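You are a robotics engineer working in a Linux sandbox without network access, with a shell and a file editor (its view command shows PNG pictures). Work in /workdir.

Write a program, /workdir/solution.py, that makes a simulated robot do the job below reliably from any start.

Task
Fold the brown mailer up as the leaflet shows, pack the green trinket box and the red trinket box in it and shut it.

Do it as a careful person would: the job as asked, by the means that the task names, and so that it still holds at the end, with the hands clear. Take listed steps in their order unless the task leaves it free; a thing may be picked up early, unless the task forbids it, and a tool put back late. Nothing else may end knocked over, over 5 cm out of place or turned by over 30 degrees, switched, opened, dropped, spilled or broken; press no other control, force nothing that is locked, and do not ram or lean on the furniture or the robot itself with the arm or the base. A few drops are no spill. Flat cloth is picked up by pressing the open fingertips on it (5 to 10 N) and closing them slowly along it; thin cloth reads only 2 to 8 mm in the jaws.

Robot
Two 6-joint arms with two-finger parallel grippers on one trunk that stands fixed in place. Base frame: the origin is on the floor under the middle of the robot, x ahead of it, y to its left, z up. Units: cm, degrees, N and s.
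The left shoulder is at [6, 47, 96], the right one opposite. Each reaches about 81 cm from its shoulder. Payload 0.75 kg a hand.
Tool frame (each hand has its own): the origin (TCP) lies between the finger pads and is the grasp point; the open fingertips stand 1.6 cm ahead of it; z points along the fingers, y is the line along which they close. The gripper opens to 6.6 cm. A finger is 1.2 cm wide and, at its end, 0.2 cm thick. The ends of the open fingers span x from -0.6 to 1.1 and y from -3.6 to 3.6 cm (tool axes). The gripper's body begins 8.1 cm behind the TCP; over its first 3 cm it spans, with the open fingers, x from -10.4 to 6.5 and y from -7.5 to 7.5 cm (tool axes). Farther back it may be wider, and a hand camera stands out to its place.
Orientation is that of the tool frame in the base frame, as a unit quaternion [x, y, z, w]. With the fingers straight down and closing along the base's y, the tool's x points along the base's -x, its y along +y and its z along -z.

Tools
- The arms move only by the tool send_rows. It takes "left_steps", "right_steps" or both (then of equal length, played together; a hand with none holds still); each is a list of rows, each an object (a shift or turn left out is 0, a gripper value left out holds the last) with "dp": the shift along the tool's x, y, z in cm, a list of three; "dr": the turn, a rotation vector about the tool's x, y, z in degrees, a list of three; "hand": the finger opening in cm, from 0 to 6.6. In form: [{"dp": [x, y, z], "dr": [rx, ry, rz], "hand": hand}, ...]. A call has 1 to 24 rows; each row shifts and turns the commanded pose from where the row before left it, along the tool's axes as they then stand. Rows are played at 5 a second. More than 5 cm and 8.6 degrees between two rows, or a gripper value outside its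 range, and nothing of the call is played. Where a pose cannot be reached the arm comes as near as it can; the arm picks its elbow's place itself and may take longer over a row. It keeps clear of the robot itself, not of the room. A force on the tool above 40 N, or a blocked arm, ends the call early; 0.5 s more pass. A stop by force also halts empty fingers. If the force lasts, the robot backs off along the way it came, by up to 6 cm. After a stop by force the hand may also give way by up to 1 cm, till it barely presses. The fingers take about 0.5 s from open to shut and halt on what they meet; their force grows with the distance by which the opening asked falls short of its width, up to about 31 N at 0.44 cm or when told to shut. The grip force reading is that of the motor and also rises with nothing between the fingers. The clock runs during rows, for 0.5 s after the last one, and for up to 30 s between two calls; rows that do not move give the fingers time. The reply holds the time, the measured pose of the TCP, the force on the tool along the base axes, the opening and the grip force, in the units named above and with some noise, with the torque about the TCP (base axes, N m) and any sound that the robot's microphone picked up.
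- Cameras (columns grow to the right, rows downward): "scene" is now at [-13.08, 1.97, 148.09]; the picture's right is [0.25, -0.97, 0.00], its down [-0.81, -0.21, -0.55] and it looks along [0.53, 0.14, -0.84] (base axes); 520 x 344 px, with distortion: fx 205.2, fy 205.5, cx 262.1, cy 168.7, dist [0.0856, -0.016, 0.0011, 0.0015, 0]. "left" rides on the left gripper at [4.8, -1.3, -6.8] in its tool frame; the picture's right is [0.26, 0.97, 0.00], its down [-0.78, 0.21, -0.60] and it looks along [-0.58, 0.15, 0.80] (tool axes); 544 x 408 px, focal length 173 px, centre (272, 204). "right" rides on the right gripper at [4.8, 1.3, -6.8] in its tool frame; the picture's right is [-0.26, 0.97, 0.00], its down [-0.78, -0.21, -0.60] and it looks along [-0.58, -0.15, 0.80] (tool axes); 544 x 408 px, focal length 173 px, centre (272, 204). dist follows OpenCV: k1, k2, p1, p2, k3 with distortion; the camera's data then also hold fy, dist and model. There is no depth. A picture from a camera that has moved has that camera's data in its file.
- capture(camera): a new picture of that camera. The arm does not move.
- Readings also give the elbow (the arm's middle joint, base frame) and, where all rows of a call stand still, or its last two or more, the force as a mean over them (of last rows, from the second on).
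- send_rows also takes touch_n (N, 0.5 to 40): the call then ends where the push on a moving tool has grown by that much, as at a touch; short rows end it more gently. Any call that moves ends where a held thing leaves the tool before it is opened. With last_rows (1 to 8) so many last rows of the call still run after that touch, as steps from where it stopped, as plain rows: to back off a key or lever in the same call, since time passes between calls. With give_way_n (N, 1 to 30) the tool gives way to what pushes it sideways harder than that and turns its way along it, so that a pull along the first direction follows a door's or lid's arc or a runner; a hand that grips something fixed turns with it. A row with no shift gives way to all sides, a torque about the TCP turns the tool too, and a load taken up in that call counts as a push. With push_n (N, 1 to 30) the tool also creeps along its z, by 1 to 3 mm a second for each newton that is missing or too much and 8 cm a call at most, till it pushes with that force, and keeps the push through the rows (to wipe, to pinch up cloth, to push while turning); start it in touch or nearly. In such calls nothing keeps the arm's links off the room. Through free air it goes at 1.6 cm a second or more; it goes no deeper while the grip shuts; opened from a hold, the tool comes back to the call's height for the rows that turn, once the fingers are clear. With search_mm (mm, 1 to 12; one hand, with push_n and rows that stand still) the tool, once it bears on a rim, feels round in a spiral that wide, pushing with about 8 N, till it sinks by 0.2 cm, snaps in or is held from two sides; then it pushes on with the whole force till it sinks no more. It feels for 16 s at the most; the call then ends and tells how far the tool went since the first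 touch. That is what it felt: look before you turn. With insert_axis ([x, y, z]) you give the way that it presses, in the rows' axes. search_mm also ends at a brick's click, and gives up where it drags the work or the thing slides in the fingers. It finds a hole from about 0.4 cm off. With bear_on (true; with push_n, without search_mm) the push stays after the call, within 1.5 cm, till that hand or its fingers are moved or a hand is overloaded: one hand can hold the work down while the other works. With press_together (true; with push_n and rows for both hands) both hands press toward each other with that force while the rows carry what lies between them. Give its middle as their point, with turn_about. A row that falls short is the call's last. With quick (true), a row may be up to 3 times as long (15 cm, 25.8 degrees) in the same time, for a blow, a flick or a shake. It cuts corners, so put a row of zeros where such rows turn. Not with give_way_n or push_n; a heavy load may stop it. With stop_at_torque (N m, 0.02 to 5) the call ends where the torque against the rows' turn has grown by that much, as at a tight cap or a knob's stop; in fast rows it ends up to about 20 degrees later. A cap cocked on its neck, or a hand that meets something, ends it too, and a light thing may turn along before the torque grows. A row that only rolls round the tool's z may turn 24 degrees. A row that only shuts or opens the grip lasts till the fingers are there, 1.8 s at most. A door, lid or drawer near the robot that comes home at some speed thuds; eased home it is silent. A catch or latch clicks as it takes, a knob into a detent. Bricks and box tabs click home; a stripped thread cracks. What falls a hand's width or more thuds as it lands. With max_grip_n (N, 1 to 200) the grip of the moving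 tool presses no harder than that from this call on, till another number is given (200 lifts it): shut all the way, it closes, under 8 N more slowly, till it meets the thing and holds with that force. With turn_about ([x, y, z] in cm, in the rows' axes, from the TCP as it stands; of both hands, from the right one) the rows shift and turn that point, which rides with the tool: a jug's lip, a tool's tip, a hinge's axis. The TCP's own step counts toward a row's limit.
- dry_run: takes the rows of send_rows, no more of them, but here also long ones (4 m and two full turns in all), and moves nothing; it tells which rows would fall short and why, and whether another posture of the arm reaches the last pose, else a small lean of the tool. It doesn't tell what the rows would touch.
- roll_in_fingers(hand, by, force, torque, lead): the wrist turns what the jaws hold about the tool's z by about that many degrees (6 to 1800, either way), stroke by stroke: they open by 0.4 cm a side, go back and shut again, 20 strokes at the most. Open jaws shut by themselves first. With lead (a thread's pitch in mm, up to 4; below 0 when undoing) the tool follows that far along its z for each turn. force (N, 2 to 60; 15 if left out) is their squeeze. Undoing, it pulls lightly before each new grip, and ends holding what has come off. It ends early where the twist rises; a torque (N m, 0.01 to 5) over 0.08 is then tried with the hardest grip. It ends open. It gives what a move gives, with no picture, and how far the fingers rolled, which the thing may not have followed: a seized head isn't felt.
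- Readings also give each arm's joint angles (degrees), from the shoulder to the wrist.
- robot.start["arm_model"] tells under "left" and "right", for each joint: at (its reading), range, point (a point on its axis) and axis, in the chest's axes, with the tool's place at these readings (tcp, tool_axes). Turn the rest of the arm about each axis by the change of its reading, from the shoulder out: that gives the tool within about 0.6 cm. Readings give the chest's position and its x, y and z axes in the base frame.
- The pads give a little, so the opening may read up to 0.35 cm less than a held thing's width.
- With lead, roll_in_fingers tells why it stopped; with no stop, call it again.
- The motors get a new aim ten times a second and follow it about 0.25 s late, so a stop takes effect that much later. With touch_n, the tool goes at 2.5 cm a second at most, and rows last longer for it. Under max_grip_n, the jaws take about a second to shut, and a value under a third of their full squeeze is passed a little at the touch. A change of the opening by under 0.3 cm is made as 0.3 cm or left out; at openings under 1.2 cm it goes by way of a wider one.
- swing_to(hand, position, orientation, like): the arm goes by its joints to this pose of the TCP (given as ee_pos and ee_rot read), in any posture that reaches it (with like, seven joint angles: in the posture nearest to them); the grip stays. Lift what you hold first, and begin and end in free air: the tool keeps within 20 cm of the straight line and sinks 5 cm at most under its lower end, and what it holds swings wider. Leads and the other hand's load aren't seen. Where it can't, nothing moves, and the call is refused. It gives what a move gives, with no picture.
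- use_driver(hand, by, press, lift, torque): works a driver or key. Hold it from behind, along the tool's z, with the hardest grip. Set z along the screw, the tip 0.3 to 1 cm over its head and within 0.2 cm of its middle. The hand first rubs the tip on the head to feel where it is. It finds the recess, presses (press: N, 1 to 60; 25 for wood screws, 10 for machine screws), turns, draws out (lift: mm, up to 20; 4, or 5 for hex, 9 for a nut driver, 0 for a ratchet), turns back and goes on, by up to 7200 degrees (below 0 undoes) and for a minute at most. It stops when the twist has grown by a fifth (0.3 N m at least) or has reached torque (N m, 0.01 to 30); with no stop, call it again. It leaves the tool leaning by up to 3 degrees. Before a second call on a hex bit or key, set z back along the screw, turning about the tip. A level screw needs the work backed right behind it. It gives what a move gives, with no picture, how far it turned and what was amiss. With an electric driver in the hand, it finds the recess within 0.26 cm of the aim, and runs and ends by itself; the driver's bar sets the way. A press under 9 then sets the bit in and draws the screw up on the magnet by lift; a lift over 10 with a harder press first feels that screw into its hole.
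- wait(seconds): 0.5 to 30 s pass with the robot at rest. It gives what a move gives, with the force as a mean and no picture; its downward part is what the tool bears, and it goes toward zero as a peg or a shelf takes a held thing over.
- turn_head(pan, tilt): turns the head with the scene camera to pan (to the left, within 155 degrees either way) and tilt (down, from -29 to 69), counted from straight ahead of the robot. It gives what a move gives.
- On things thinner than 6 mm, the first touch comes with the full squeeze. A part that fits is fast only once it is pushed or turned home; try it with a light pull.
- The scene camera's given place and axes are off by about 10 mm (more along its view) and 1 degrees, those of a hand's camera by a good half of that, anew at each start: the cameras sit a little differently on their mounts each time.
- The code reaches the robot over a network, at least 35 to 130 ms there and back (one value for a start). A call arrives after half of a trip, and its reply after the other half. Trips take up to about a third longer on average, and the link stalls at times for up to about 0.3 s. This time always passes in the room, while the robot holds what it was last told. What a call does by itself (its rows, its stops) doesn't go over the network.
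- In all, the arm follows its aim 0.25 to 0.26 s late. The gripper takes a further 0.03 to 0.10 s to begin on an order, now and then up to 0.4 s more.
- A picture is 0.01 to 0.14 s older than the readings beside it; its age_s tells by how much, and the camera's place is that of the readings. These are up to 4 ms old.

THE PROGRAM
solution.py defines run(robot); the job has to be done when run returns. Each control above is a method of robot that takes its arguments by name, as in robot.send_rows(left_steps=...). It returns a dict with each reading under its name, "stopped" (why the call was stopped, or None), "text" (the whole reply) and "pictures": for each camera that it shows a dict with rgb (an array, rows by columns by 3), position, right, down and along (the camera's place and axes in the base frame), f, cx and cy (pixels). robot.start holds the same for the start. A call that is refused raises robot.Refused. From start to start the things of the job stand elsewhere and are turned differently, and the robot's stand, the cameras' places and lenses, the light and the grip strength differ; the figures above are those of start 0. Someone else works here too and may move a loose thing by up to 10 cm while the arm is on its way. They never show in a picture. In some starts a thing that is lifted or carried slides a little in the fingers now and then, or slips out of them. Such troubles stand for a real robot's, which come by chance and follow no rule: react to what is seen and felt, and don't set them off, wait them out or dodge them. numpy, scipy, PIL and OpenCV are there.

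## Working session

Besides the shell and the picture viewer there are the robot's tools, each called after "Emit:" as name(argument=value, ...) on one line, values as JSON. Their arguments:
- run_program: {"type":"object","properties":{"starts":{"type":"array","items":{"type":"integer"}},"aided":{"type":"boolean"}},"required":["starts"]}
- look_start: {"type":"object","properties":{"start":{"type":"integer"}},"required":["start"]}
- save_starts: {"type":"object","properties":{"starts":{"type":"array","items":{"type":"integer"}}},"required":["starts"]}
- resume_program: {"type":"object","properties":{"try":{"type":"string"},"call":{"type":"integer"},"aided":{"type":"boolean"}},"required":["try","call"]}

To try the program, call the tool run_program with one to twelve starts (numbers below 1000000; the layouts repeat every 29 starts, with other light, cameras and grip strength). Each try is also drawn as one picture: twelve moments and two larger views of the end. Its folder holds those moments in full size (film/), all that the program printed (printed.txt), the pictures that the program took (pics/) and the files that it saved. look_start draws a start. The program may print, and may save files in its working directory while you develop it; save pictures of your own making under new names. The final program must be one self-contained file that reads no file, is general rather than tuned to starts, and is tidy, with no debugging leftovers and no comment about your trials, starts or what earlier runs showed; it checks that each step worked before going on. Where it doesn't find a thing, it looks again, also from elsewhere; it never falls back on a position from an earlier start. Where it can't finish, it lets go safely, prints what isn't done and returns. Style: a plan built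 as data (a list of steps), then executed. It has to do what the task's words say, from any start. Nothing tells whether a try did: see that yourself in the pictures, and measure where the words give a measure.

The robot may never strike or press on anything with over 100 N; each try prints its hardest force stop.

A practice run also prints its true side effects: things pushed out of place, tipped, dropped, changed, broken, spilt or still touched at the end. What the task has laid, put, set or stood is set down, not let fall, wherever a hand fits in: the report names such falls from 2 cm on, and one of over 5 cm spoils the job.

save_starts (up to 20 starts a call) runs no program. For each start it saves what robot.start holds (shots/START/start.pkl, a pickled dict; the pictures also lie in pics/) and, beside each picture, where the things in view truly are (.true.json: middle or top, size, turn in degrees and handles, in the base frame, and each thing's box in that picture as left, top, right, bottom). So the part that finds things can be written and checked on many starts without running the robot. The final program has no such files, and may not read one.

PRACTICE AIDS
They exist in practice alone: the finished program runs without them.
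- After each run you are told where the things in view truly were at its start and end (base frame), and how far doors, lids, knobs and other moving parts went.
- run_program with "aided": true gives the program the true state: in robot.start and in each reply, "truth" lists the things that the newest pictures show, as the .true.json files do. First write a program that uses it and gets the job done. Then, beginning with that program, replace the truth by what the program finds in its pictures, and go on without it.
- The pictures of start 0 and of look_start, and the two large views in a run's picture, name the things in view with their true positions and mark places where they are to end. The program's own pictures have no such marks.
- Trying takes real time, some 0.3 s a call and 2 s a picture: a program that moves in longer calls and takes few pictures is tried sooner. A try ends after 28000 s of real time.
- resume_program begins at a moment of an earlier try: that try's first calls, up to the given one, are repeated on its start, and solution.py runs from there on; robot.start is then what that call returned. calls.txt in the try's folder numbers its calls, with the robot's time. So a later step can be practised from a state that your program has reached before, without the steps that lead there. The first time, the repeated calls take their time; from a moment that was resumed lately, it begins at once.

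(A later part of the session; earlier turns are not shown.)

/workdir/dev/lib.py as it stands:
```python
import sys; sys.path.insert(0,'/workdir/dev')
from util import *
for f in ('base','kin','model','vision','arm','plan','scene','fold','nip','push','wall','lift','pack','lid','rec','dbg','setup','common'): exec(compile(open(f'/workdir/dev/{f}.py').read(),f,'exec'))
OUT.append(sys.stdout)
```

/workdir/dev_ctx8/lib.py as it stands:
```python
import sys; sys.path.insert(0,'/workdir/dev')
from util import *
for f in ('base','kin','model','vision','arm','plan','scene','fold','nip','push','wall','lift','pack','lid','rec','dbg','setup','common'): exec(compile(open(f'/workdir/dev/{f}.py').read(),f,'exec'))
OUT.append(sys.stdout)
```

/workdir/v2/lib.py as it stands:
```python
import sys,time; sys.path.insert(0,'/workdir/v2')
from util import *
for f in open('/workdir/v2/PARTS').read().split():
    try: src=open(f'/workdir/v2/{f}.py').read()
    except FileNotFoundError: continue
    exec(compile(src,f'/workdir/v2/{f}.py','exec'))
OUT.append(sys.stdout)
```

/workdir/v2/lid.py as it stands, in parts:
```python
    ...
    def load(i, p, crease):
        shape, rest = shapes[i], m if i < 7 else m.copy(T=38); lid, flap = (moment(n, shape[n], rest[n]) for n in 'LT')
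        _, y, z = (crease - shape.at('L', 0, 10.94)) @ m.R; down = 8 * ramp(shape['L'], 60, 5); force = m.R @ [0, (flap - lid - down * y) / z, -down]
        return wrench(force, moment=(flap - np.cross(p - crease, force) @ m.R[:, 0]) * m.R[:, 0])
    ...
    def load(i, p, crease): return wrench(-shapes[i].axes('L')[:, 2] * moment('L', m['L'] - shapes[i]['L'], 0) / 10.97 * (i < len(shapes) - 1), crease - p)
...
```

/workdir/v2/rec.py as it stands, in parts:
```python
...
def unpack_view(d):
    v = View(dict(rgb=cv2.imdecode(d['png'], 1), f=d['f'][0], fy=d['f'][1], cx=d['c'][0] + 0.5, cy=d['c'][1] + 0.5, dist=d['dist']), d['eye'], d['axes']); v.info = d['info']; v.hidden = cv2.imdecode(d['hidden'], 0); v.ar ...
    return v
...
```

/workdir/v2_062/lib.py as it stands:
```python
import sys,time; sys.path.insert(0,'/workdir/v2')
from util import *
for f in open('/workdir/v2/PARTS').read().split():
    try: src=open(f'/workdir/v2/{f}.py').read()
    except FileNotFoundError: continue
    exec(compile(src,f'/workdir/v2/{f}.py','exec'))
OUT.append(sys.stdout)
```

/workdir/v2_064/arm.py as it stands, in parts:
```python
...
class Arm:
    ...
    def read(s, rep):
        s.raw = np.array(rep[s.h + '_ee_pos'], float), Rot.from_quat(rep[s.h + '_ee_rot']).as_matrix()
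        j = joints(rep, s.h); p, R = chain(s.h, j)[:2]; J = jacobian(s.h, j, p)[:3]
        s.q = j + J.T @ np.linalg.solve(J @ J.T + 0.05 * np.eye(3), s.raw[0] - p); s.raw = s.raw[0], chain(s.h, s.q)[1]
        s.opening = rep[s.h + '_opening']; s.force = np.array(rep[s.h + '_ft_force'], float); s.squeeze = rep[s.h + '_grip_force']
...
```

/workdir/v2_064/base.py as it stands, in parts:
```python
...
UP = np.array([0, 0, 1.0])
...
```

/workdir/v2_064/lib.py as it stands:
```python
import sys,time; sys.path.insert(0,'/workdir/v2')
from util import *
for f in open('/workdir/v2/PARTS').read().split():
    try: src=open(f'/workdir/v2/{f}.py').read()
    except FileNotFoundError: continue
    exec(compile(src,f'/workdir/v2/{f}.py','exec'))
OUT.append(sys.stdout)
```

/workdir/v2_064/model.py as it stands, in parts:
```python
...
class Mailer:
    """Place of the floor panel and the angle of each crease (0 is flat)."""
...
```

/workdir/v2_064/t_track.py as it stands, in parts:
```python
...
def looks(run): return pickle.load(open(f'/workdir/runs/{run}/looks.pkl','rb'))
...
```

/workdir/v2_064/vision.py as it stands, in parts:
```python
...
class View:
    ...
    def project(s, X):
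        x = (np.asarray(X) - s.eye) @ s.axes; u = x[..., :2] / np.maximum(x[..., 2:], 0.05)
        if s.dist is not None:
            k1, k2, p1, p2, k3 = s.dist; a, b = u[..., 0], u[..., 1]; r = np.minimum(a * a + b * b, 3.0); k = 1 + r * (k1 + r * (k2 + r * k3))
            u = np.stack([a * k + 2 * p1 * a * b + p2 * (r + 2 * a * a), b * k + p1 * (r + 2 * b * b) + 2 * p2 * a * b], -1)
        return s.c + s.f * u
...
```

```bash
cd /workdir; sed -n 373,393p runs/066_start59/out.txt | cut -c1-220; echo ...; sed -n 545,696p runs/066_start59/out.txt | grep -v "^    f x" | cut -c1-220
```

```text
## pack the first trinket box 870
    board 1.07 53.4 -16.6 74.6 177
    trinket red 1.89 [49.6 -16.9 75.7] -2
  plan right cost 3.9 gap -0.17 z[0.1 -0.1 -1.0] x[0.8 -0.5 0.2] 
    trinket red 1.88 [49.7 -16.9 75.7] -6
    grip r880 [23.8 2.8 1.5] e[0 1 -1] F[-3 7 -2] o4.5 g17 
    over r887 [2.8 -0.9 8.5] e[0 1 1] F[-5 6 -1] o4.5 g17 
    down r894 [2.8 0.4 1.3] e[0 -2 0] F[3 -3 4] o4.5 g17 
    trinket red 1.88 [40.2 1.6 75.4] 111
  => F=90 B=90 lfe=90 lbe=90 lo=90 lt=90 li=90 rfe=90 rbe=90 ro=90 rt=90 ri=90 |39.4 4.4 -71 [251, 212, 116]
## pack the second trinket box 905
    board 0.84 53.1 -16.6 74.6 177
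    trinket green 1.70 [57.1 -16.8 75.7] -2
  plan right cost 3.0 gap 0.51 z[0.4 0.2 -0.9] x[0.9 -0.2 0.3] 
    trinket green 1.60 [57.1 -16.8 75.7] -4
    grip r918 [26.4 9.9 1.9] e[1 2 2] F[4 -9 2] o4.7 g17 
    over r925 [-2.9 -0.6 8.4] e[-2 1 -1] F[-5 5 -2] o4.7 g17 
    down r932 [-2.5 1.3 2.0] e[2 5 7] F[5 -2 12] o4.6 g16 
    trinket green 1.83 [39.0 6.7 75.4] 104
  => F=90 B=90 T=3 lfe=90 lbe=90 lo=90 lt=90 li=90 rfe=90 rbe=90 ro=90 rt=90 ri=90 |39.9 3.9 -71 [250, 206, 114]
## fold the left lid wing 945
...
  => F=90 B=90 L=44 T=73 lfe=90 lbe=90 lo=90 lt=90 li=90 lw=89 rfe=90 rbe=90 ro=90 rt=90 ri=90 rw=92 |40.2 5.4 -66 [186, 177, 157]
## open the lid again 1261
  plan right cost 4.9 gap 0.14 z[-0.8 0.6 0.0] x[-0.6 -0.8 0.0] hold [-8.0 -4.5 5.8] z[0.2 0.4 -0.9]
    hold l1271 [-8.1 -4.4 5.7] e[-1 0 0] F[-2 -1 12] o0.0 g23 
    glance |40.2 5.4 -66 [41, 181, 108]
  plan right cost 3.1 gap 0.09 z[-0.8 0.6 0.0] x[-0.6 -0.8 0.0] 
    mis [17, 10, 11] 1
  => F=90 B=90 L=3 T=70 lfe=90 lbe=90 lo=90 lt=90 li=90 lw=89 rfe=90 rbe=90 ro=90 rt=90 ri=90 rw=92 |40.4 5.6 -66 [248, 222, 144]
## tuck the lid in 1302
  plan left cost 0.1 gap 0.91 z[0.2 -0.3 -1.0] x[-1.0 0.0 -0.2] 
    glance L=23 T=107 |41.1 6.3 -66 [104, 0, 110]
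    seen L 23 T 107
    glance |41.0 6.4 -66 [76, 0, 84]
    seen L 47 T 111
STOP stopped in row 2 (left hand): the held thing left the tool; the commanded pose i []
  TROUBLE the left hand is held up
  => F=90 B=90 L=44 T=76 lfe=90 lbe=90 lo=90 lt=90 li=90 lw=89 rfe=90 rbe=90 ro=90 rt=90 ri=90 rw=92 |40.4 5.5 -64 [182, 175, 156]
## open the lid again 1346
  plan right cost 5.2 gap 0.10 z[-0.8 0.6 0.0] x[0.6 0.8 0.1] hold [-8.0 -4.5 5.8] z[0.2 0.4 -0.9]
    hold l1354 [-7.6 -4.6 5.9] e[0 0 0] F[-3 0 13] o0.0 g23 
    glance |40.4 5.5 -64 [25, 179, 107]
  plan right cost 3.4 gap 0.08 z[-0.8 0.6 0.0] x[-0.6 -0.8 0.0] 
    mis [19, 12, 13] 1
  => F=90 B=90 T=72 lfe=90 lbe=90 lo=90 lt=90 li=90 lw=88 rfe=90 rbe=90 ro=90 rt=90 ri=90 rw=93 |40.8 5.7 -63 [222, 224, 139]
## tuck the lid in 1384
  plan left cost 0.1 gap 0.88 z[0.2 -0.3 -1.0] x[-1.0 0.0 -0.2] 
    glance L=25 T=109 |41.2 6.4 -64 [106, 16, 105]
    seen L 25 T 109
    glance |41.0 6.5 -64 [78, 13, 78]
    seen L 48 T 112
  TROUBLE the left hand is held up
  => F=90 B=90 L=74 T=107 lfe=90 lbe=90 lo=90 lt=90 li=90 lw=90 rfe=90 rbe=90 ro=90 rt=90 ri=90 rw=90 |41.3 5.9 -64 [245, 231, 119]
## press the lid shut 1423
  plan left cost 0.0 gap 1.00 z[0.0 0.0 -1.0] x[-0.4 -0.9 0.0] 
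    hold l1430 [0.8 -2.3 8.2] e[0 1 1] F[-6 -1 10] o0.0 g23 
    pressed l1430 [0.8 -2.3 8.2] e[0 1 1] F[-6 -1 10] o0.0 g23 
  => F=90 B=90 L=74 T=120 lfe=90 lbe=90 lo=90 lt=90 li=90 lw=90 rfe=90 rbe=90 ro=90 rt=90 ri=90 rw=90 |41.5 5.5 -64 [244, 246, 139]
## press the lid shut 1437
  plan left cost 0.0 gap 1.00 z[0.0 0.0 -1.0] x[-0.9 0.4 0.0] 
    hold l1446 [0.6 -2.3 8.1] e[0 0 1] F[-3 0 8] o0.0 g23 
    pressed l1446 [0.6 -2.3 8.1] e[0 0 1] F[-3 0 8] o0.0 g23 
  => F=90 B=90 L=74 T=120 lfe=90 lbe=90 lo=90 lt=90 li=90 lw=90 rfe=90 rbe=90 ro=90 rt=90 ri=90 rw=90 |41.6 5.3 -64 [255, 252, 136]
## press the lid shut 1453
  plan left cost 0.0 gap 1.00 z[0.0 0.0 -1.0] x[0.4 0.9 0.0] 
    hold l1464 [0.6 -2.3 8.1] e[0 1 0] F[-2 0 11] o0.0 g24 
    pressed l1464 [0.6 -2.3 8.1] e[0 1 0] F[-2 0 11] o0.0 g24 
  => F=90 B=90 L=74 T=119 lfe=90 lbe=90 lo=90 lt=90 li=90 lw=90 rfe=90 rbe=90 ro=90 rt=90 ri=90 rw=90 |41.7 5.0 -64 [271, 259, 137]
## press the lid shut 1471
  plan left cost 0.0 gap 1.00 z[0.0 0.0 -1.0] x[0.9 -0.4 0.0] 
    hold l1479 [0.8 -2.1 8.0] e[0 0 1] F[-7 -1 7] o0.0 g22 
    pressed l1479 [0.8 -2.1 8.0] e[0 0 1] F[-7 -1 7] o0.0 g22 
  => F=90 B=90 L=74 T=121 lfe=90 lbe=90 lo=90 lt=90 li=90 lw=90 rfe=90 rbe=90 ro=90 rt=90 ri=90 rw=90 |42.0 4.5 -64 [261, 252, 137]
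## press the lid shut 1487
  plan left cost 0.3 gap 1.00 z[0.0 0.0 -1.0] x[-0.4 -0.9 0.0] 
    hold l1496 [0.3 -2.2 8.1] e[0 0 1] F[4 2 10] o0.0 g23 
    pressed l1496 [0.3 -2.2 8.1] e[0 0 1] F[4 2 10] o0.0 g23 
  => F=90 B=90 L=74 T=120 lfe=90 lbe=90 lo=90 lt=90 li=90 lw=90 rfe=90 rbe=90 ro=90 rt=90 ri=90 rw=90 |42.0 4.3 -64 [260, 258, 139]
## press the lid shut 1502
  plan left cost 0.3 gap 1.00 z[0.0 0.0 -1.0] x[-0.9 0.4 0.0] 
    hold l1510 [0.5 -2.3 8.1] e[0 0 1] F[3 1 11] o0.0 g23 
    pressed l1510 [0.5 -2.3 8.1] e[0 0 1] F[3 1 11] o0.0 g23 
  => F=90 B=90 L=74 T=121 lfe=90 lbe=90 lo=90 lt=90 li=90 lw=90 rfe=90 rbe=90 ro=90 rt=90 ri=90 rw=90 |42.1 4.0 -64 [245, 253, 137]
## press the lid shut 1518
  plan left cost 0.3 gap 1.00 z[0.0 0.0 -1.0] x[0.4 0.9 0.0] 
    hold l1528 [0.6 -2.2 8.1] e[0 1 1] F[-1 0 9] o0.0 g22 
    pressed l1528 [0.6 -2.2 8.1] e[0 1 1] F[-1 0 9] o0.0 g22 
  => F=90 B=90 L=74 T=121 lfe=90 lbe=90 lo=90 lt=90 li=90 lw=90 rfe=90 rbe=90 ro=90 rt=90 ri=90 rw=90 |42.3 3.6 -64 [244, 257, 136]
## press the lid shut 1536
  plan left cost 0.4 gap 1.00 z[0.0 0.0 -1.0] x[0.9 -0.4 0.0] 
    hold l1547 [0.6 -2.2 8.0] e[0 0 1] F[0 0 11] o0.0 g22 
    pressed l1547 [0.6 -2.2 8.0] e[0 0 1] F[0 0 11] o0.0 g22 
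  => F=90 B=90 L=74 T=121 lfe=90 lbe=90 lo=90 lt=90 li=90 lw=90 rfe=90 rbe=90 ro=90 rt=90 ri=90 rw=90 |42.3 3.4 -64 [238, 253, 133]
## press the lid shut 1555
  plan left cost 0.7 gap 1.00 z[0.0 0.0 -1.0] x[-0.4 -0.9 0.0] 
    hold l1566 [0.5 -2.4 8.2] e[0 0 0] F[1 -1 10] o0.0 g22 
    pressed l1566 [0.5 -2.4 8.2] e[0 0 0] F[1 -1 10] o0.0 g22 
  => F=90 B=90 L=74 T=121 lfe=90 lbe=90 lo=90 lt=90 li=90 lw=90 rfe=90 rbe=90 ro=90 rt=90 ri=90 rw=90 |42.4 3.3 -64 [245, 250, 131]
## press the lid shut 1573
GIVE UP Traceback (most recent call last):
  File "solution.py", line 1731, in run
    execute(rig, w, PLAN)
    ~~~~~~~^^^^^^^^^^^^^^
  File "solution.py", line 1711, in execute
    if w.tries[step.what] > 9: raise Trouble('could not ' + step.what)
                               ^^^^^^^^^^^^^^^^^^^^^^^^^^^^^^^^^^^^^^^
<run_path>.Trouble: could not press the lid shut

    board 1.28 53.4 -16.6 74.6 177
    astray -3.0 16.2 0.0 -12.000000000000014
  plan right cost 1.1 gap 0.40 z[-0.1 0.2 -1.0] x[0.9 0.3 -0.1] 
    on r1584 [22.8 1.1 0.5] e[1 -1 -3] F[1 0 6] o0.0 g24 
    drawn r1585 [11.4 3.9 0.6] e[-2 -4 -2] F[3 -7 4] o0.0 g24 
    board 0.87 50.5 -5.5 74.6 3
    astray [-0.15  5.12  0.  ] -18.0
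    board 0.87 50.5 -5.5 74.6 3
    astray -0.1 5.1 0.0 -18.0
  plan right cost 1.8 gap 0.33 z[-0.4 0.2 -0.9] x[0.3 -0.9 -0.3] 
  MOVED 0.81 1.41 -2.5 5.0 0.0
  TROUBLE the mailer has moved
    board 1.20 50.5 -5.5 74.6 3
    astray [-0.15  5.12  0.  ] -18.0
END calls 1600 real 2666 s cpu 298 s
```

```bash
cd /workdir; cat /tmp/v1.py; cat /tmp/v4.py; cat /tmp/a.py; ls runs/066_start59/pics | wc -l; ls runs/066_start59/film; cat v2/rec.py | head -120 | cut -c1-260
```

```text
exec(open('/tmp/a.py').read())
ims=[]
for s,c0,ks in ((37,797,(0,)),(43,807,(0,1)),(49,790,(0,)),(32,862,(0,)),(31,813,(0,))):
    L=[e for e in pickle.load(open(f'/workdir/runs/065_start{s}/looks.pkl','rb')) if e['kind']=='trinket' and e['call']>c0]
    for k in ks:
        e=L[k]; v=unpack_view(e['views'][0]); m=Mailer(*e['m']); u=v.project(m.pos[None]+UP)[0].astype(int); x0=int(np.clip(u[0]-100,0,344)); y0=int(np.clip(u[1]-80,0,248))
        ims.append(cv2.resize(v.rgb[y0:y0+160,x0:x0+200],None,fx=2,fy=2,interpolation=cv2.INTER_CUBIC))
cv2.imwrite('/workdir/view/a.png',np.vstack([np.hstack(ims[:3]),np.hstack(ims[3:6])])[...,::-1])
exec(open('/tmp/a.py').read())
import glob
rig,w=load_state(65,37,971)
for d in sorted(glob.glob('/workdir/runs/06[45]_start*')):
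    out=[]
    for e in [e for e in pickle.load(open(d+'/looks.pkl','rb')) if e['kind']=='look' and 'L' in e['doubt'] and e['doubt']['L'][-1]>68]:
        views=[unpack_view(x) for x in e['views']]; w.m=Mailer(*e['m']); w.things=e['things']; w.packed=e['packed']; w.edge=e['edge']; w.pressed.update(l=1,r=1); w.clicks.update(l=1,r=1)
        ok=track(w,views,e['doubt']); out.append('L%.0f/T%.0f(true %.0f)'%(w.m['L'],w.m['T'],e['truth']['brown mailer lid']['now']))
    print(d[14:],*out)
exec(open('/workdir/v2/lib.py').read())
def load_state(run,start,call):
    S=pickle.load(open('/workdir/runs/%03d_start%s/states.pkl'%(run,start),'rb')); arms,head,d,last=pickle.loads(S[call])
    class Robot: start=load(4)
    rig=Rig(Robot); w=World(None); w.__dict__.update(d); w.m=Mailer(*d['m']); WORLD[:]=[w]
    for a,x in zip(rig.arms,arms): a.__dict__.update(x); a.q=a.goal.copy()
    return rig,w
644
00_0s.png
01_947s.png
02_1655s.png
03_1864s.png
04_1986s.png
05_2161s.png
06_2233s.png
07_2320s.png
08_2378s.png
09_2433s.png
10_2526s.png
11_2560s.png

import pickle, time, traceback, base64, sys
np.set_printoptions(precision=2, suppress=True, linewidth=200)
LOG = []; OUT = []; HEARD = []; WORLD = []; BASE = [0]; LOOKS = []; TRUTH = {}; SEEN = {}; T0 = time.time(); STATES = {}
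RESUME = []; STOP = None; STEPS = [999]; OVERRIDE = False; DETAIL = True
def SABOTAGE(rig, a): pass
def log(*a):
    if not OUT: OUT.append(open('out.txt', 'w', buffering=1))
    print(*a, file=OUT[0])
def record(rig, rep):
    HEARD.extend(l for l in rep.get('text', '').split('\n') if any(x in l.lower() for x in ('sound', 'hear', 'click', 'thud')))
    TRUTH.update({t['name']: dict(t, stamp=len(LOG)) for t in rep.get('truth', [])})
    LOG.append(({k: v for k, v in rep.items() if k not in ('text', 'pictures')}, {a.h: (a.q.copy(), getattr(a, 'goal', None)) for a in rig.arms}))
def save_log():
    log('END calls %d real %.0f s cpu %.0f s' % (len(LOG), time.time() - T0, time.process_time())); pickle.dump(LOG, open('log.pkl', 'wb')); pickle.dump(LOOKS, open('looks.pkl', 'wb')); pickle.dump(STATES, open('states.pkl', 'wb'))
SHORT = {'front wall': 'F', 'back wall': 'B', 'lid': 'L', 'tuck flap': 'T'}
for _s in ('left', 'right'):
    for _n, _a in [('front ear', 'fe'), ('back ear', 'be'), ('outer wall', 'o'), ('wall top', 't'), ('inner wall', 'i'), ('lid wing', 'w')]:
        SHORT[_s + ' ' + _n] = _s[0] + _a
def angles(full=False):
    T = {t['name'].replace('brown mailer', '').strip() or 'floor': t for t in TRUTH.values()}
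    new = {SHORT[n]: t['now'] for n, t in sorted(T.items()) if n in SHORT and abs(t['now'] - (0 if full else SEEN.get(SHORT[n], 0))) > (2.4 if full else 1.4)}; SEEN.update(new)
    s = ' '.join('%s=%.0f' % x for x in new.items())
    if 'floor' in T:
        f = T['floor']; x = np.r_[f['centre'][:2], f['yaw'] / 8, f['tilt'] / 8]
        if full or abs(x - SEEN.get('floor', 0)).max() > 0.12: SEEN['floor'] = x; s += ' |%s %.0f' % (fmt(f['centre'][:2]), f['yaw']) + (' t%d' % f['tilt'] if f['tilt'] else '')
    return s
def fmt(v, k=1): return ' '.join('%.*f' % (k, round(x, k) + 0.0) for x in v)
def trace(rig, a, tag='', shoot=False):
    if not DETAIL and not shoot: return
    ACTED[0] = len(LOG)
    m = WORLD[0].m; p, R = a.pose(); g, G = a.pose(a.goal); o = m.pos * [1, 1, 0] + TABLE_Z * UP
    log('    %s %s%d [%s] e[%s] F[%s] o%.1f g%.0f' % (tag, a.h[0], BASE[0] + len(LOG) - 1, fmt((p - o) @ m.R), fmt((p - g) @ m.R * 10, 0), fmt(a.force @ m.R, 0), a.opening, a.squeeze), angles(), *HEARD); HEARD.clear()
def plain(m): return m.pos.copy(), m.R.copy(), m.ang.copy()
def state_of(rig, w):
    return pickle.dumps(([{k: getattr(a, k) for k in ('zero', 'base', 'tip', 'cam_p', 'cam_R', 'sag', 'side', 'load', 'goal', 'planted', 'cmd')} for a in rig.arms], rig.head, dict(w.__dict__, m=plain(w.m)), [plain(x) for x in LAST]))
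def checkpoint(rig, w): STATES[BASE[0] + len(LOG) - 1] = state_of(rig, w)
def resumed(robot):
    if RESUME: robot.start = robot.wait(seconds=0.5)
def restore(rig, w):
    WORLD[:] = [w]
    if not RESUME: return False
    states = [(c, pickle.loads(base64.b64decode(x))) for c, x in RESUME]
    call, (arms, rig.head, d, last) = min(states, key=lambda s: sum(abs(x['goal'] - a.q).sum() for a, x in zip(rig.arms, s[1][0])))
    BASE[0] = call + 1; w.__dict__.update(d); w.m = Mailer(*d['m']); LAST[:] = [Mailer(*x) for x in last]; w.tries.clear()
    for a, x in zip(rig.arms, arms): a.__dict__.update(x)
    rig.picture('scene')
    return True
def stop_here(step, w):
    STEPS[0] -= 1
    return STEPS[0] <= 0 or STOP and STOP in step.what and step.done(w)
def pack_view(v):
    return dict(png=cv2.imencode('.png', v.rgb)[1], f=v.f, c=v.c, dist=v.dist, eye=v.eye.copy(), axes=v.axes.copy(), info=v.info, hidden=cv2.imencode('.png', v.hidden)[1], h=v.arm and v.arm.h)
def unpack_view(d):
    v = View(dict(rgb=cv2.imdecode(d['png'], 1), f=d['f'][0], fy=d['f'][1], cx=d['c'][0] + 0.5, cy=d['c'][1] + 0.5, dist=d['dist']), d['eye'], d['axes']); v.info = d['info']; v.hidden = cv2.imdecode(d['hidden'], 0); v.arm = d['h']; v.classify()
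    return v
LAST = []; ACTED = [0]
def truth_prior(w, since):
    fresh = [t for t in TRUTH.values() if t['stamp'] >= since]; base = LAST[0].copy() if LAST else w.m.copy(); base.ang = w.m.ang.copy()
    t = true_mailer(fresh, base); m = (LAST[1] if LAST else w.m).copy(); m.ang = t.ang.copy()
    if LAST: m.pos = m.pos + m.R @ LAST[0].R.T @ (t.pos - LAST[0].pos); m.R = t.R @ LAST[0].R.T @ m.R
    return t, m, [SHORT[n] for n in (x['name'].replace('brown mailer', '').strip() for x in fresh) if n in SHORT]
def watched(rig, w, views, doubt, kind, work):
    entry = dict(kind=kind, call=BASE[0] + len(LOG) - 1, views=[pack_view(v) for v in views], m=plain(w.m), doubt=doubt, truth=dict(TRUTH), things=dict(w.things), packed=set(w.packed), edge=w.edge); LOOKS.append(entry)
    before = w.m; ok = work(); entry['got'] = entry['best'] = plain(w.m)
    if kind == 'still': return ok
    if not TRUTH:
        log('  =>' if kind == 'look' else '    glance', *['%s=%.0f' % (n, w.m[n]) for n in NAMES[1:] if (abs(w.m[n]) > 3 if kind == 'look' else abs(w.m[n] - before[n]) > 3)], '|%s %.0f' % (fmt(w.m.pos[:2]), w.m.yaw), [int(v.support) for v in views]); return ok
    t, prior, fresh = truth_prior(w, ACTED[0] + 2 if kind == 'look' else len(LOG) - 5); d = w.m.ang - prior.ang; off = np.r_[(w.m.pos - prior.pos)[:2], w.m.yaw - prior.yaw]; entry['fresh'] = fresh
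    wrong = abs(d).max() > 12 or abs(off * [1, 1, 0.25]).max() > 0.8; support = [int(v.support) for v in views]
    if wrong and OVERRIDE:
        m = fit(prior, views, {'*': 1.5})[0]; m.ang = (m.ang + prior.ang) / 2; w.m = Mailer(m.pos, Rz(m.yaw), m.ang); ok = True
    entry['best'] = w.m.pos.copy(), w.m.R.copy(), prior.ang
    if kind == 'look' and abs(off * [1, 1, 0.25]).max() < 0.8: LAST[:] = t, w.m.copy()
    log('  =>' if kind == 'look' else '    glance', angles(kind == 'look'), '| fit', fmt(off), support, *['%s%+.0f' % (n, x) for n, x in zip(NAMES, d) if abs(x) > 3], 'WRONG' * int(wrong))
    return ok
def against_truth(w, name, c, yaw):
    t = TRUTH.get(name + ' trinket box')
    if not t: return '[%s] %.0f' % (fmt(c), yaw)
    if not LAST: return '[%s] %.0f true [%s] %.0f' % (fmt(c), yaw, fmt(t['centre']), t['yaw'])
    A = LAST[1].R @ LAST[0].R.T; e = LAST[1].pos + A @ (np.array(t['centre']) - LAST[0].pos); e[2] = t['centre'][2]
    return 'err [%s] %.0f in mailer [%s] %.0f tilt %s' % (fmt(c - e), (yaw - t['yaw'] - yaw_of(A) + 90) % 180 - 90, fmt((e - w.m.pos) @ w.m.R), (t['yaw'] + yaw_of(A) - w.m.yaw + 90) % 180 - 90, t.get('tilt'))
def keep_view(w, v): LOOKS.append(dict(kind='trinket', call=BASE[0] + len(LOG) - 1, views=[pack_view(v)], m=plain(w.m), truth=dict(TRUTH), things=dict(w.things)))
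def overlay(v, m, k=2):
    im = cv2.resize(v.rgb, None, fx=k, fy=k, interpolation=cv2.INTER_CUBIC)
    ix, u, n, behind = outline(v, m.frames())
    for p, bh in zip(u, behind): cv2.circle(im, tuple(np.round((p + .5) * k - .5).astype(int).tolist()), 1, (0, 0, 255) if bh else (255, 0, 0), -1)
    return im
def true_mailer(truth, m=None):
    T = {t['name'].replace('brown mailer', '').strip() or 'floor': t for t in truth}
    m = Mailer([0, 0, 0], np.eye(3)) if m is None else m.copy()
    if 'floor' in T: m.pos = np.r_[T['floor']['centre'][:2], TABLE_Z + THICK / 2]; m.R = Rz(T['floor']['yaw'])
    for n, t in T.items():
        if n in SHORT: m[SHORT[n]] = t['now']
    if 'floor' in T and T['floor']['tilt'] == 0:
        fl = [(np.array(t['centre'][:2]), n) for n, t in T.items() if n in SHORT and not np.any(abs(m.ang[LINEAGE[IDX[SHORT[n]]]]) > 1)]
        if len(fl) > 3:
            CEN = dict(F=(0, -8.3), B=(0, 8.3), L=(0, 16.44), T=(0, 24.2), rfe=(10.46, -8.17), rbe=(10.46, 8.17), ro=(11, 0), rt=(13.98, 0), ri=(16.9, 0), rw=(9.13, 16.55))
            CEN.update({'l' + k[1:]: (-x, y) for k, (x, y) in list(CEN.items()) if k[0] == 'r'})
            A = np.array([complex(*CEN[SHORT[n]]) for p, n in fl] + [0]); B = np.array([complex(*p) for p, n in fl] + [complex(*m.pos[:2])])
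            r = ((B - B.mean()) * np.conj(A - A.mean())).sum(); r /= abs(r); c = B.mean() - r * A.mean()
            m.pos[:2] = c.real, c.imag; m.R = Rz(np.degrees(np.angle(r)))
    return m
def describe(w, s):
    m = w.m; k = s.marks[1]; h = s.hold
    log('  plan', s.arm.h, 'cost %.1f gap %.2f z[%s] x[%s]' % (s.cost, s.gap, fmt(k.R[:, 2] @ m.R), fmt(k.R[:, 0] @ m.R)), 'hold [%s] z[%s]' % (fmt((h.marks[-1].p - m.pos) @ m.R), fmt(h.marks[-1].R[:, 2] @ m.R)) if h else '')
def why(w, options, other=None, top=3):
    out = []; fails = {}
    for cost, a, make, counted in options:
        marks = make(); qs = joints_for(a, marks)
        if not qs:
            for i, k in enumerate(marks):
                q = a.solve(k.p, k.R); bad = 'far' if q is None else ','.join('q%d' % j for j in range(6) if not LIMITS[j, 0] <= q[j] <= LIMITS[j, 1])
                if bad: fails[a.h[0] + str(i) + bad] = fails.get(a.h[0] + str(i) + bad, 0) + 1; break
            continue
        P = [Posture(a, q, k.opening) for k, q in zip(marks, qs)]
        G = [(g, i, n) for i, (k, p) in enumerate(zip(marks, P)) for n, g in zip(['table', 'card', 'forearm'] + list(w.things), w.gaps(p, cloud_of(k.m), k.touch))] + [(p.apart(other), i, 'other') for i, (k, p) in enumerate(zip(marks, P)) if other and not k.alo
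        g, i, n = min(G)
        if n == 'card':
            k = marks[i]; X, own = cloud_of(k.m); f, b = hand_gaps((X - k.p) @ k.R, k.opening); f = np.where([NAMES[j] in k.touch for j in own], 9, f - 0.4); b = b - 0.7
```

```bash
cd /workdir; cat > /tmp/v5.py <<'EOF'
exec(open('/tmp/a.py').read())
import sys
L=pickle.load(open('/workdir/runs/066_start59/looks.pkl','rb'))
print([(e['kind'][0],e['call']) for e in L if e['call']>900])
ims=[]
for c in map(int,sys.argv[1:]):
    e=min([e for e in L if e['kind']!='still'],key=lambda e:abs(e['call']-c)); m=Mailer(*e.get('got',e['m'])); row=[]
    for x in e['views'][:3]:
        v=unpack_view(x); u=v.project(m.pos[None]+3*UP)[0].astype(int); H,W=v.rgb.shape[:2]; r=(80,60) if v.arm else (40,30)
        x0=int(np.clip(u[0]-r[0],0,W-2*r[0])); y0=int(np.clip(u[1]-r[1],0,H-2*r[1]))
        row.append(cv2.resize(v.rgb[y0:y0+2*r[1],x0:x0+2*r[0]],(480,360),interpolation=cv2.INTER_CUBIC))
    while len(row)<3: row.append(np.zeros_like(row[0]))
    ims.append(np.hstack(row))
cv2.imwrite('/workdir/view/a.png',np.vstack(ims)[...,::-1])
EOF
python3 /tmp/v5.py 1056 1100 1423
```

```text
[('l', 905), ('t', 907), ('s', 912), ('t', 913), ('t', 939), ('l', 945), ('s', 952), ('g', 961), ('l', 986), ('s', 991), ('g', 1003), ('l', 1029), ('s', 1034), ('l', 1056), ('s', 1062), ('g', 1077), ('g', 1083), ('l', 1100), ('s', 1105), ('g', 1111), ('l', 1141), ('s', 1146), ('g', 1156), ('g', 1162), ('l', 1177), ('s', 1182), ('g', 1189), ('l', 1219), ('s', 1226), ('g', 1239), ('g', 1245), ('l', 1261), ('s', 1268), ('g', 1274), ('l', 1302), ('s', 1307), ('g', 1320), ('g', 1326), ('l', 1346), ('s', 1351), ('g', 1357), ('l', 1384), ('s', 1388), ('g', 1401), ('g', 1407), ('l', 1423), ('s', 1427), ('l', 1437), ('s', 1443), ('l', 1453), ('s', 1461), ('l', 1471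), ('s', 1476), ('l', 1487), ('s', 1493), ('l', 1502), ('s', 1507), ('l', 1518), ('s', 1525), ('l', 1536), ('s', 1544), ('l', 1555), ('s', 1562), ('l', 1573), ('t', 1575), ('s', 1578), ('t', 1588), ('t', 1590), ('s', 1596), ('t', 1599)]
```

View /workdir/view/a.png

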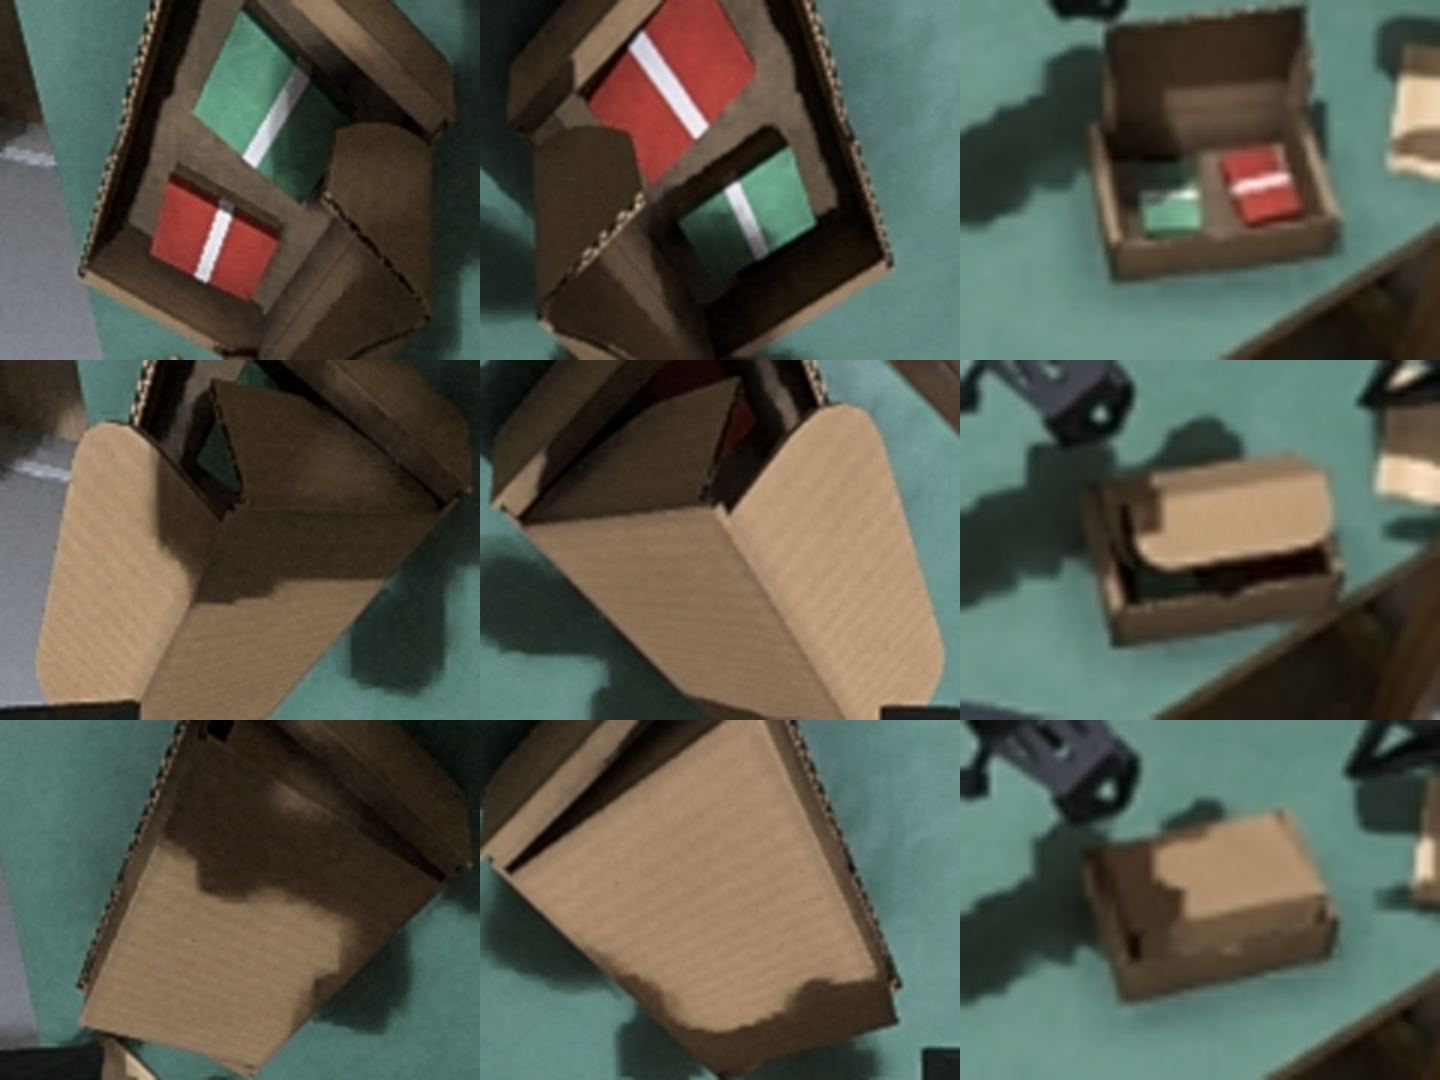

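```bash
cd /workdir; python3 /tmp/v5.py 945 1141 1384 >/dev/null; cat v2/model.py | head -60 | cut -c1-240
```

```text
TABLE_Z, THICK = 74.0, 0.28
TRINKET, BOARD = np.array([2.2, 3.2, 1.15]), np.array([7.0, 6.0, 0.3])
def _arc(cx, cy, r, a0, a1, n):
    return [(cx + r * math.cos(a), cy + r * math.sin(a)) for a in np.radians(np.linspace(a0, a1, n))]
def _sym(half):
    return half + [(-x, y) for x, y in half[::-1]]
def _panels():
    P = {'floor': (None, None, None, _sym([(8.33, -5.65), (8.33, 5.65)])),
         'F': ('floor', (0, -5.65), (-1, 0), _sym(_arc(0, -10.97, 1.0, 80, 0, 4) + [(8.05, -10.97), (8.05, -5.65)])),
         'B': ('floor', (0, 5.65), (1, 0), _sym([(8.05, 5.65), (8.05, 10.94)])),
         'L': ('B', (0, 10.94), (1, 0), _sym([(7.22, 10.94), (7.22, 21.91)])),
         'T': ('L', (0, 21.91), (1, 0), _sym([(6.72, 21.91)] + _arc(4.85, 24.83, 1.87, 0, 90, 5)))}
    ear = [(8.0, 5.98), (12.9, 5.98), (13.35, 6.4), (13.35, 9.2), (10.8, 10.6), (8.0, 10.75)]
    tab = [(19.57, 1.9), (19.9, 2.05), (19.9, 3.8), (19.57, 3.95), (19.57, 5.08), (14.3, 5.35)]
    for side, s in (('l', -1), ('r', 1)):
        for name, parent, x, poly in (
                ('fe', 'F', 8.0, [(x, -y) for x, y in ear[::-1]]), ('be', 'B', 8.0, ear),
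                ('o', 'floor', 8.33, [(8.33, -5.65), (9.0, -5.8), (13.63, -5.8), (13.63, 5.8), (9.0, 5.8), (8.33, 5.65)]),
                ('t', side + 'o', 13.63, [(13.63, -5.35), (14.3, -5.35), (14.3, 5.35), (13.63, 5.35)]),
                ('i', side + 't', 14.3, [(x, -y) for x, y in tab[::-1]] + tab),
                ('w', 'L', 7.2, [(7.2, 11.2), (8.3, 11.65), (9.5, 12.6), (10.5, 14.0), (11.6, 15.9), (11.6, 19.85), (7.2, 21.3)])):
            P[side + name] = (parent, (s * x, 0), (0, -s), [(s * u, v) for u, v in poly][::s])
    return P
PANELS = _panels()
NAMES = list(PANELS)
IDX = {n: i for i, n in enumerate(NAMES)}
SLOTS = [[(sx * x, sy * y) for x, y in ((7.47, 1.8), (7.47, 4.2), (7.95, 4.2), (7.95, 1.8))][::sx * sy] for sx in (1, -1) for sy in (1, -1)]
LINEAGE = np.zeros((len(NAMES), len(NAMES)), bool)
for _n in NAMES[1:]:
    LINEAGE[IDX[_n]] = LINEAGE[IDX[PANELS[_n][0]]]; LINEAGE[IDX[_n], IDX[_n]] = True
def _rim(step=0.45):
    pts, out, owner = [], [], []
    for k, poly in [(IDX[n], PANELS[n][3]) for n in NAMES] + [(0, s) for s in SLOTS]:
        for a, b in zip(np.array(poly), np.roll(poly, -1, 0)):
            L = np.linalg.norm(b - a); n = int(L / step)
            for i in range(n if L > 0.5 else 0):
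                pts.append(a + (b - a) * (i + 0.5) / n); out.append([(b - a)[1] / L, -(b - a)[0] / L]); owner.append(k)
    pts, out, n = np.array(pts), np.array(out), len(pts)
    face = np.repeat([1.0, -1.0], n)
    return np.c_[np.tile(pts, (2, 1)), face * THICK / 2], np.c_[np.tile(out, (2, 1)), 0 * face], face, np.tile(owner, 2)
RIM, RIM_OUT, RIM_FACE, RIM_OWNER = _rim()
LABELS = np.full((840, 840), -1, np.int16)
for _k, _poly in [(IDX[n], PANELS[n][3]) for n in NAMES] + [(-1, s) for s in SLOTS]:
    cv2.fillPoly(LABELS, [np.round((np.array(_poly) + [21, 13]) * 20 * 16).astype(np.int32)], _k, shift=4)

class Mailer:
    """Place of the floor panel and the angle of each crease (0 is flat)."""
    def __init__(s, pos, R, ang=None):
        s.pos = np.array(pos, float); s.R = np.array(R, float); s.ang = np.zeros(len(NAMES)) if ang is None else np.array(ang, float); s.known = {}
    def copy(s, **ang):
        m = Mailer(s.pos, s.R, s.ang)
        for n, a in ang.items(): m[n] = a
        return m
    def __getitem__(s, n): return s.ang[IDX[n]]
    def __setitem__(s, n, a): s.ang[IDX[n]] = a
    @property
    def yaw(s): return math.degrees(math.atan2(s.R[1, 0], s.R[0, 0]))
    def memo(s):
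        key = (s.pos.tobytes(), s.R.tobytes(), s.ang.tobytes())
```

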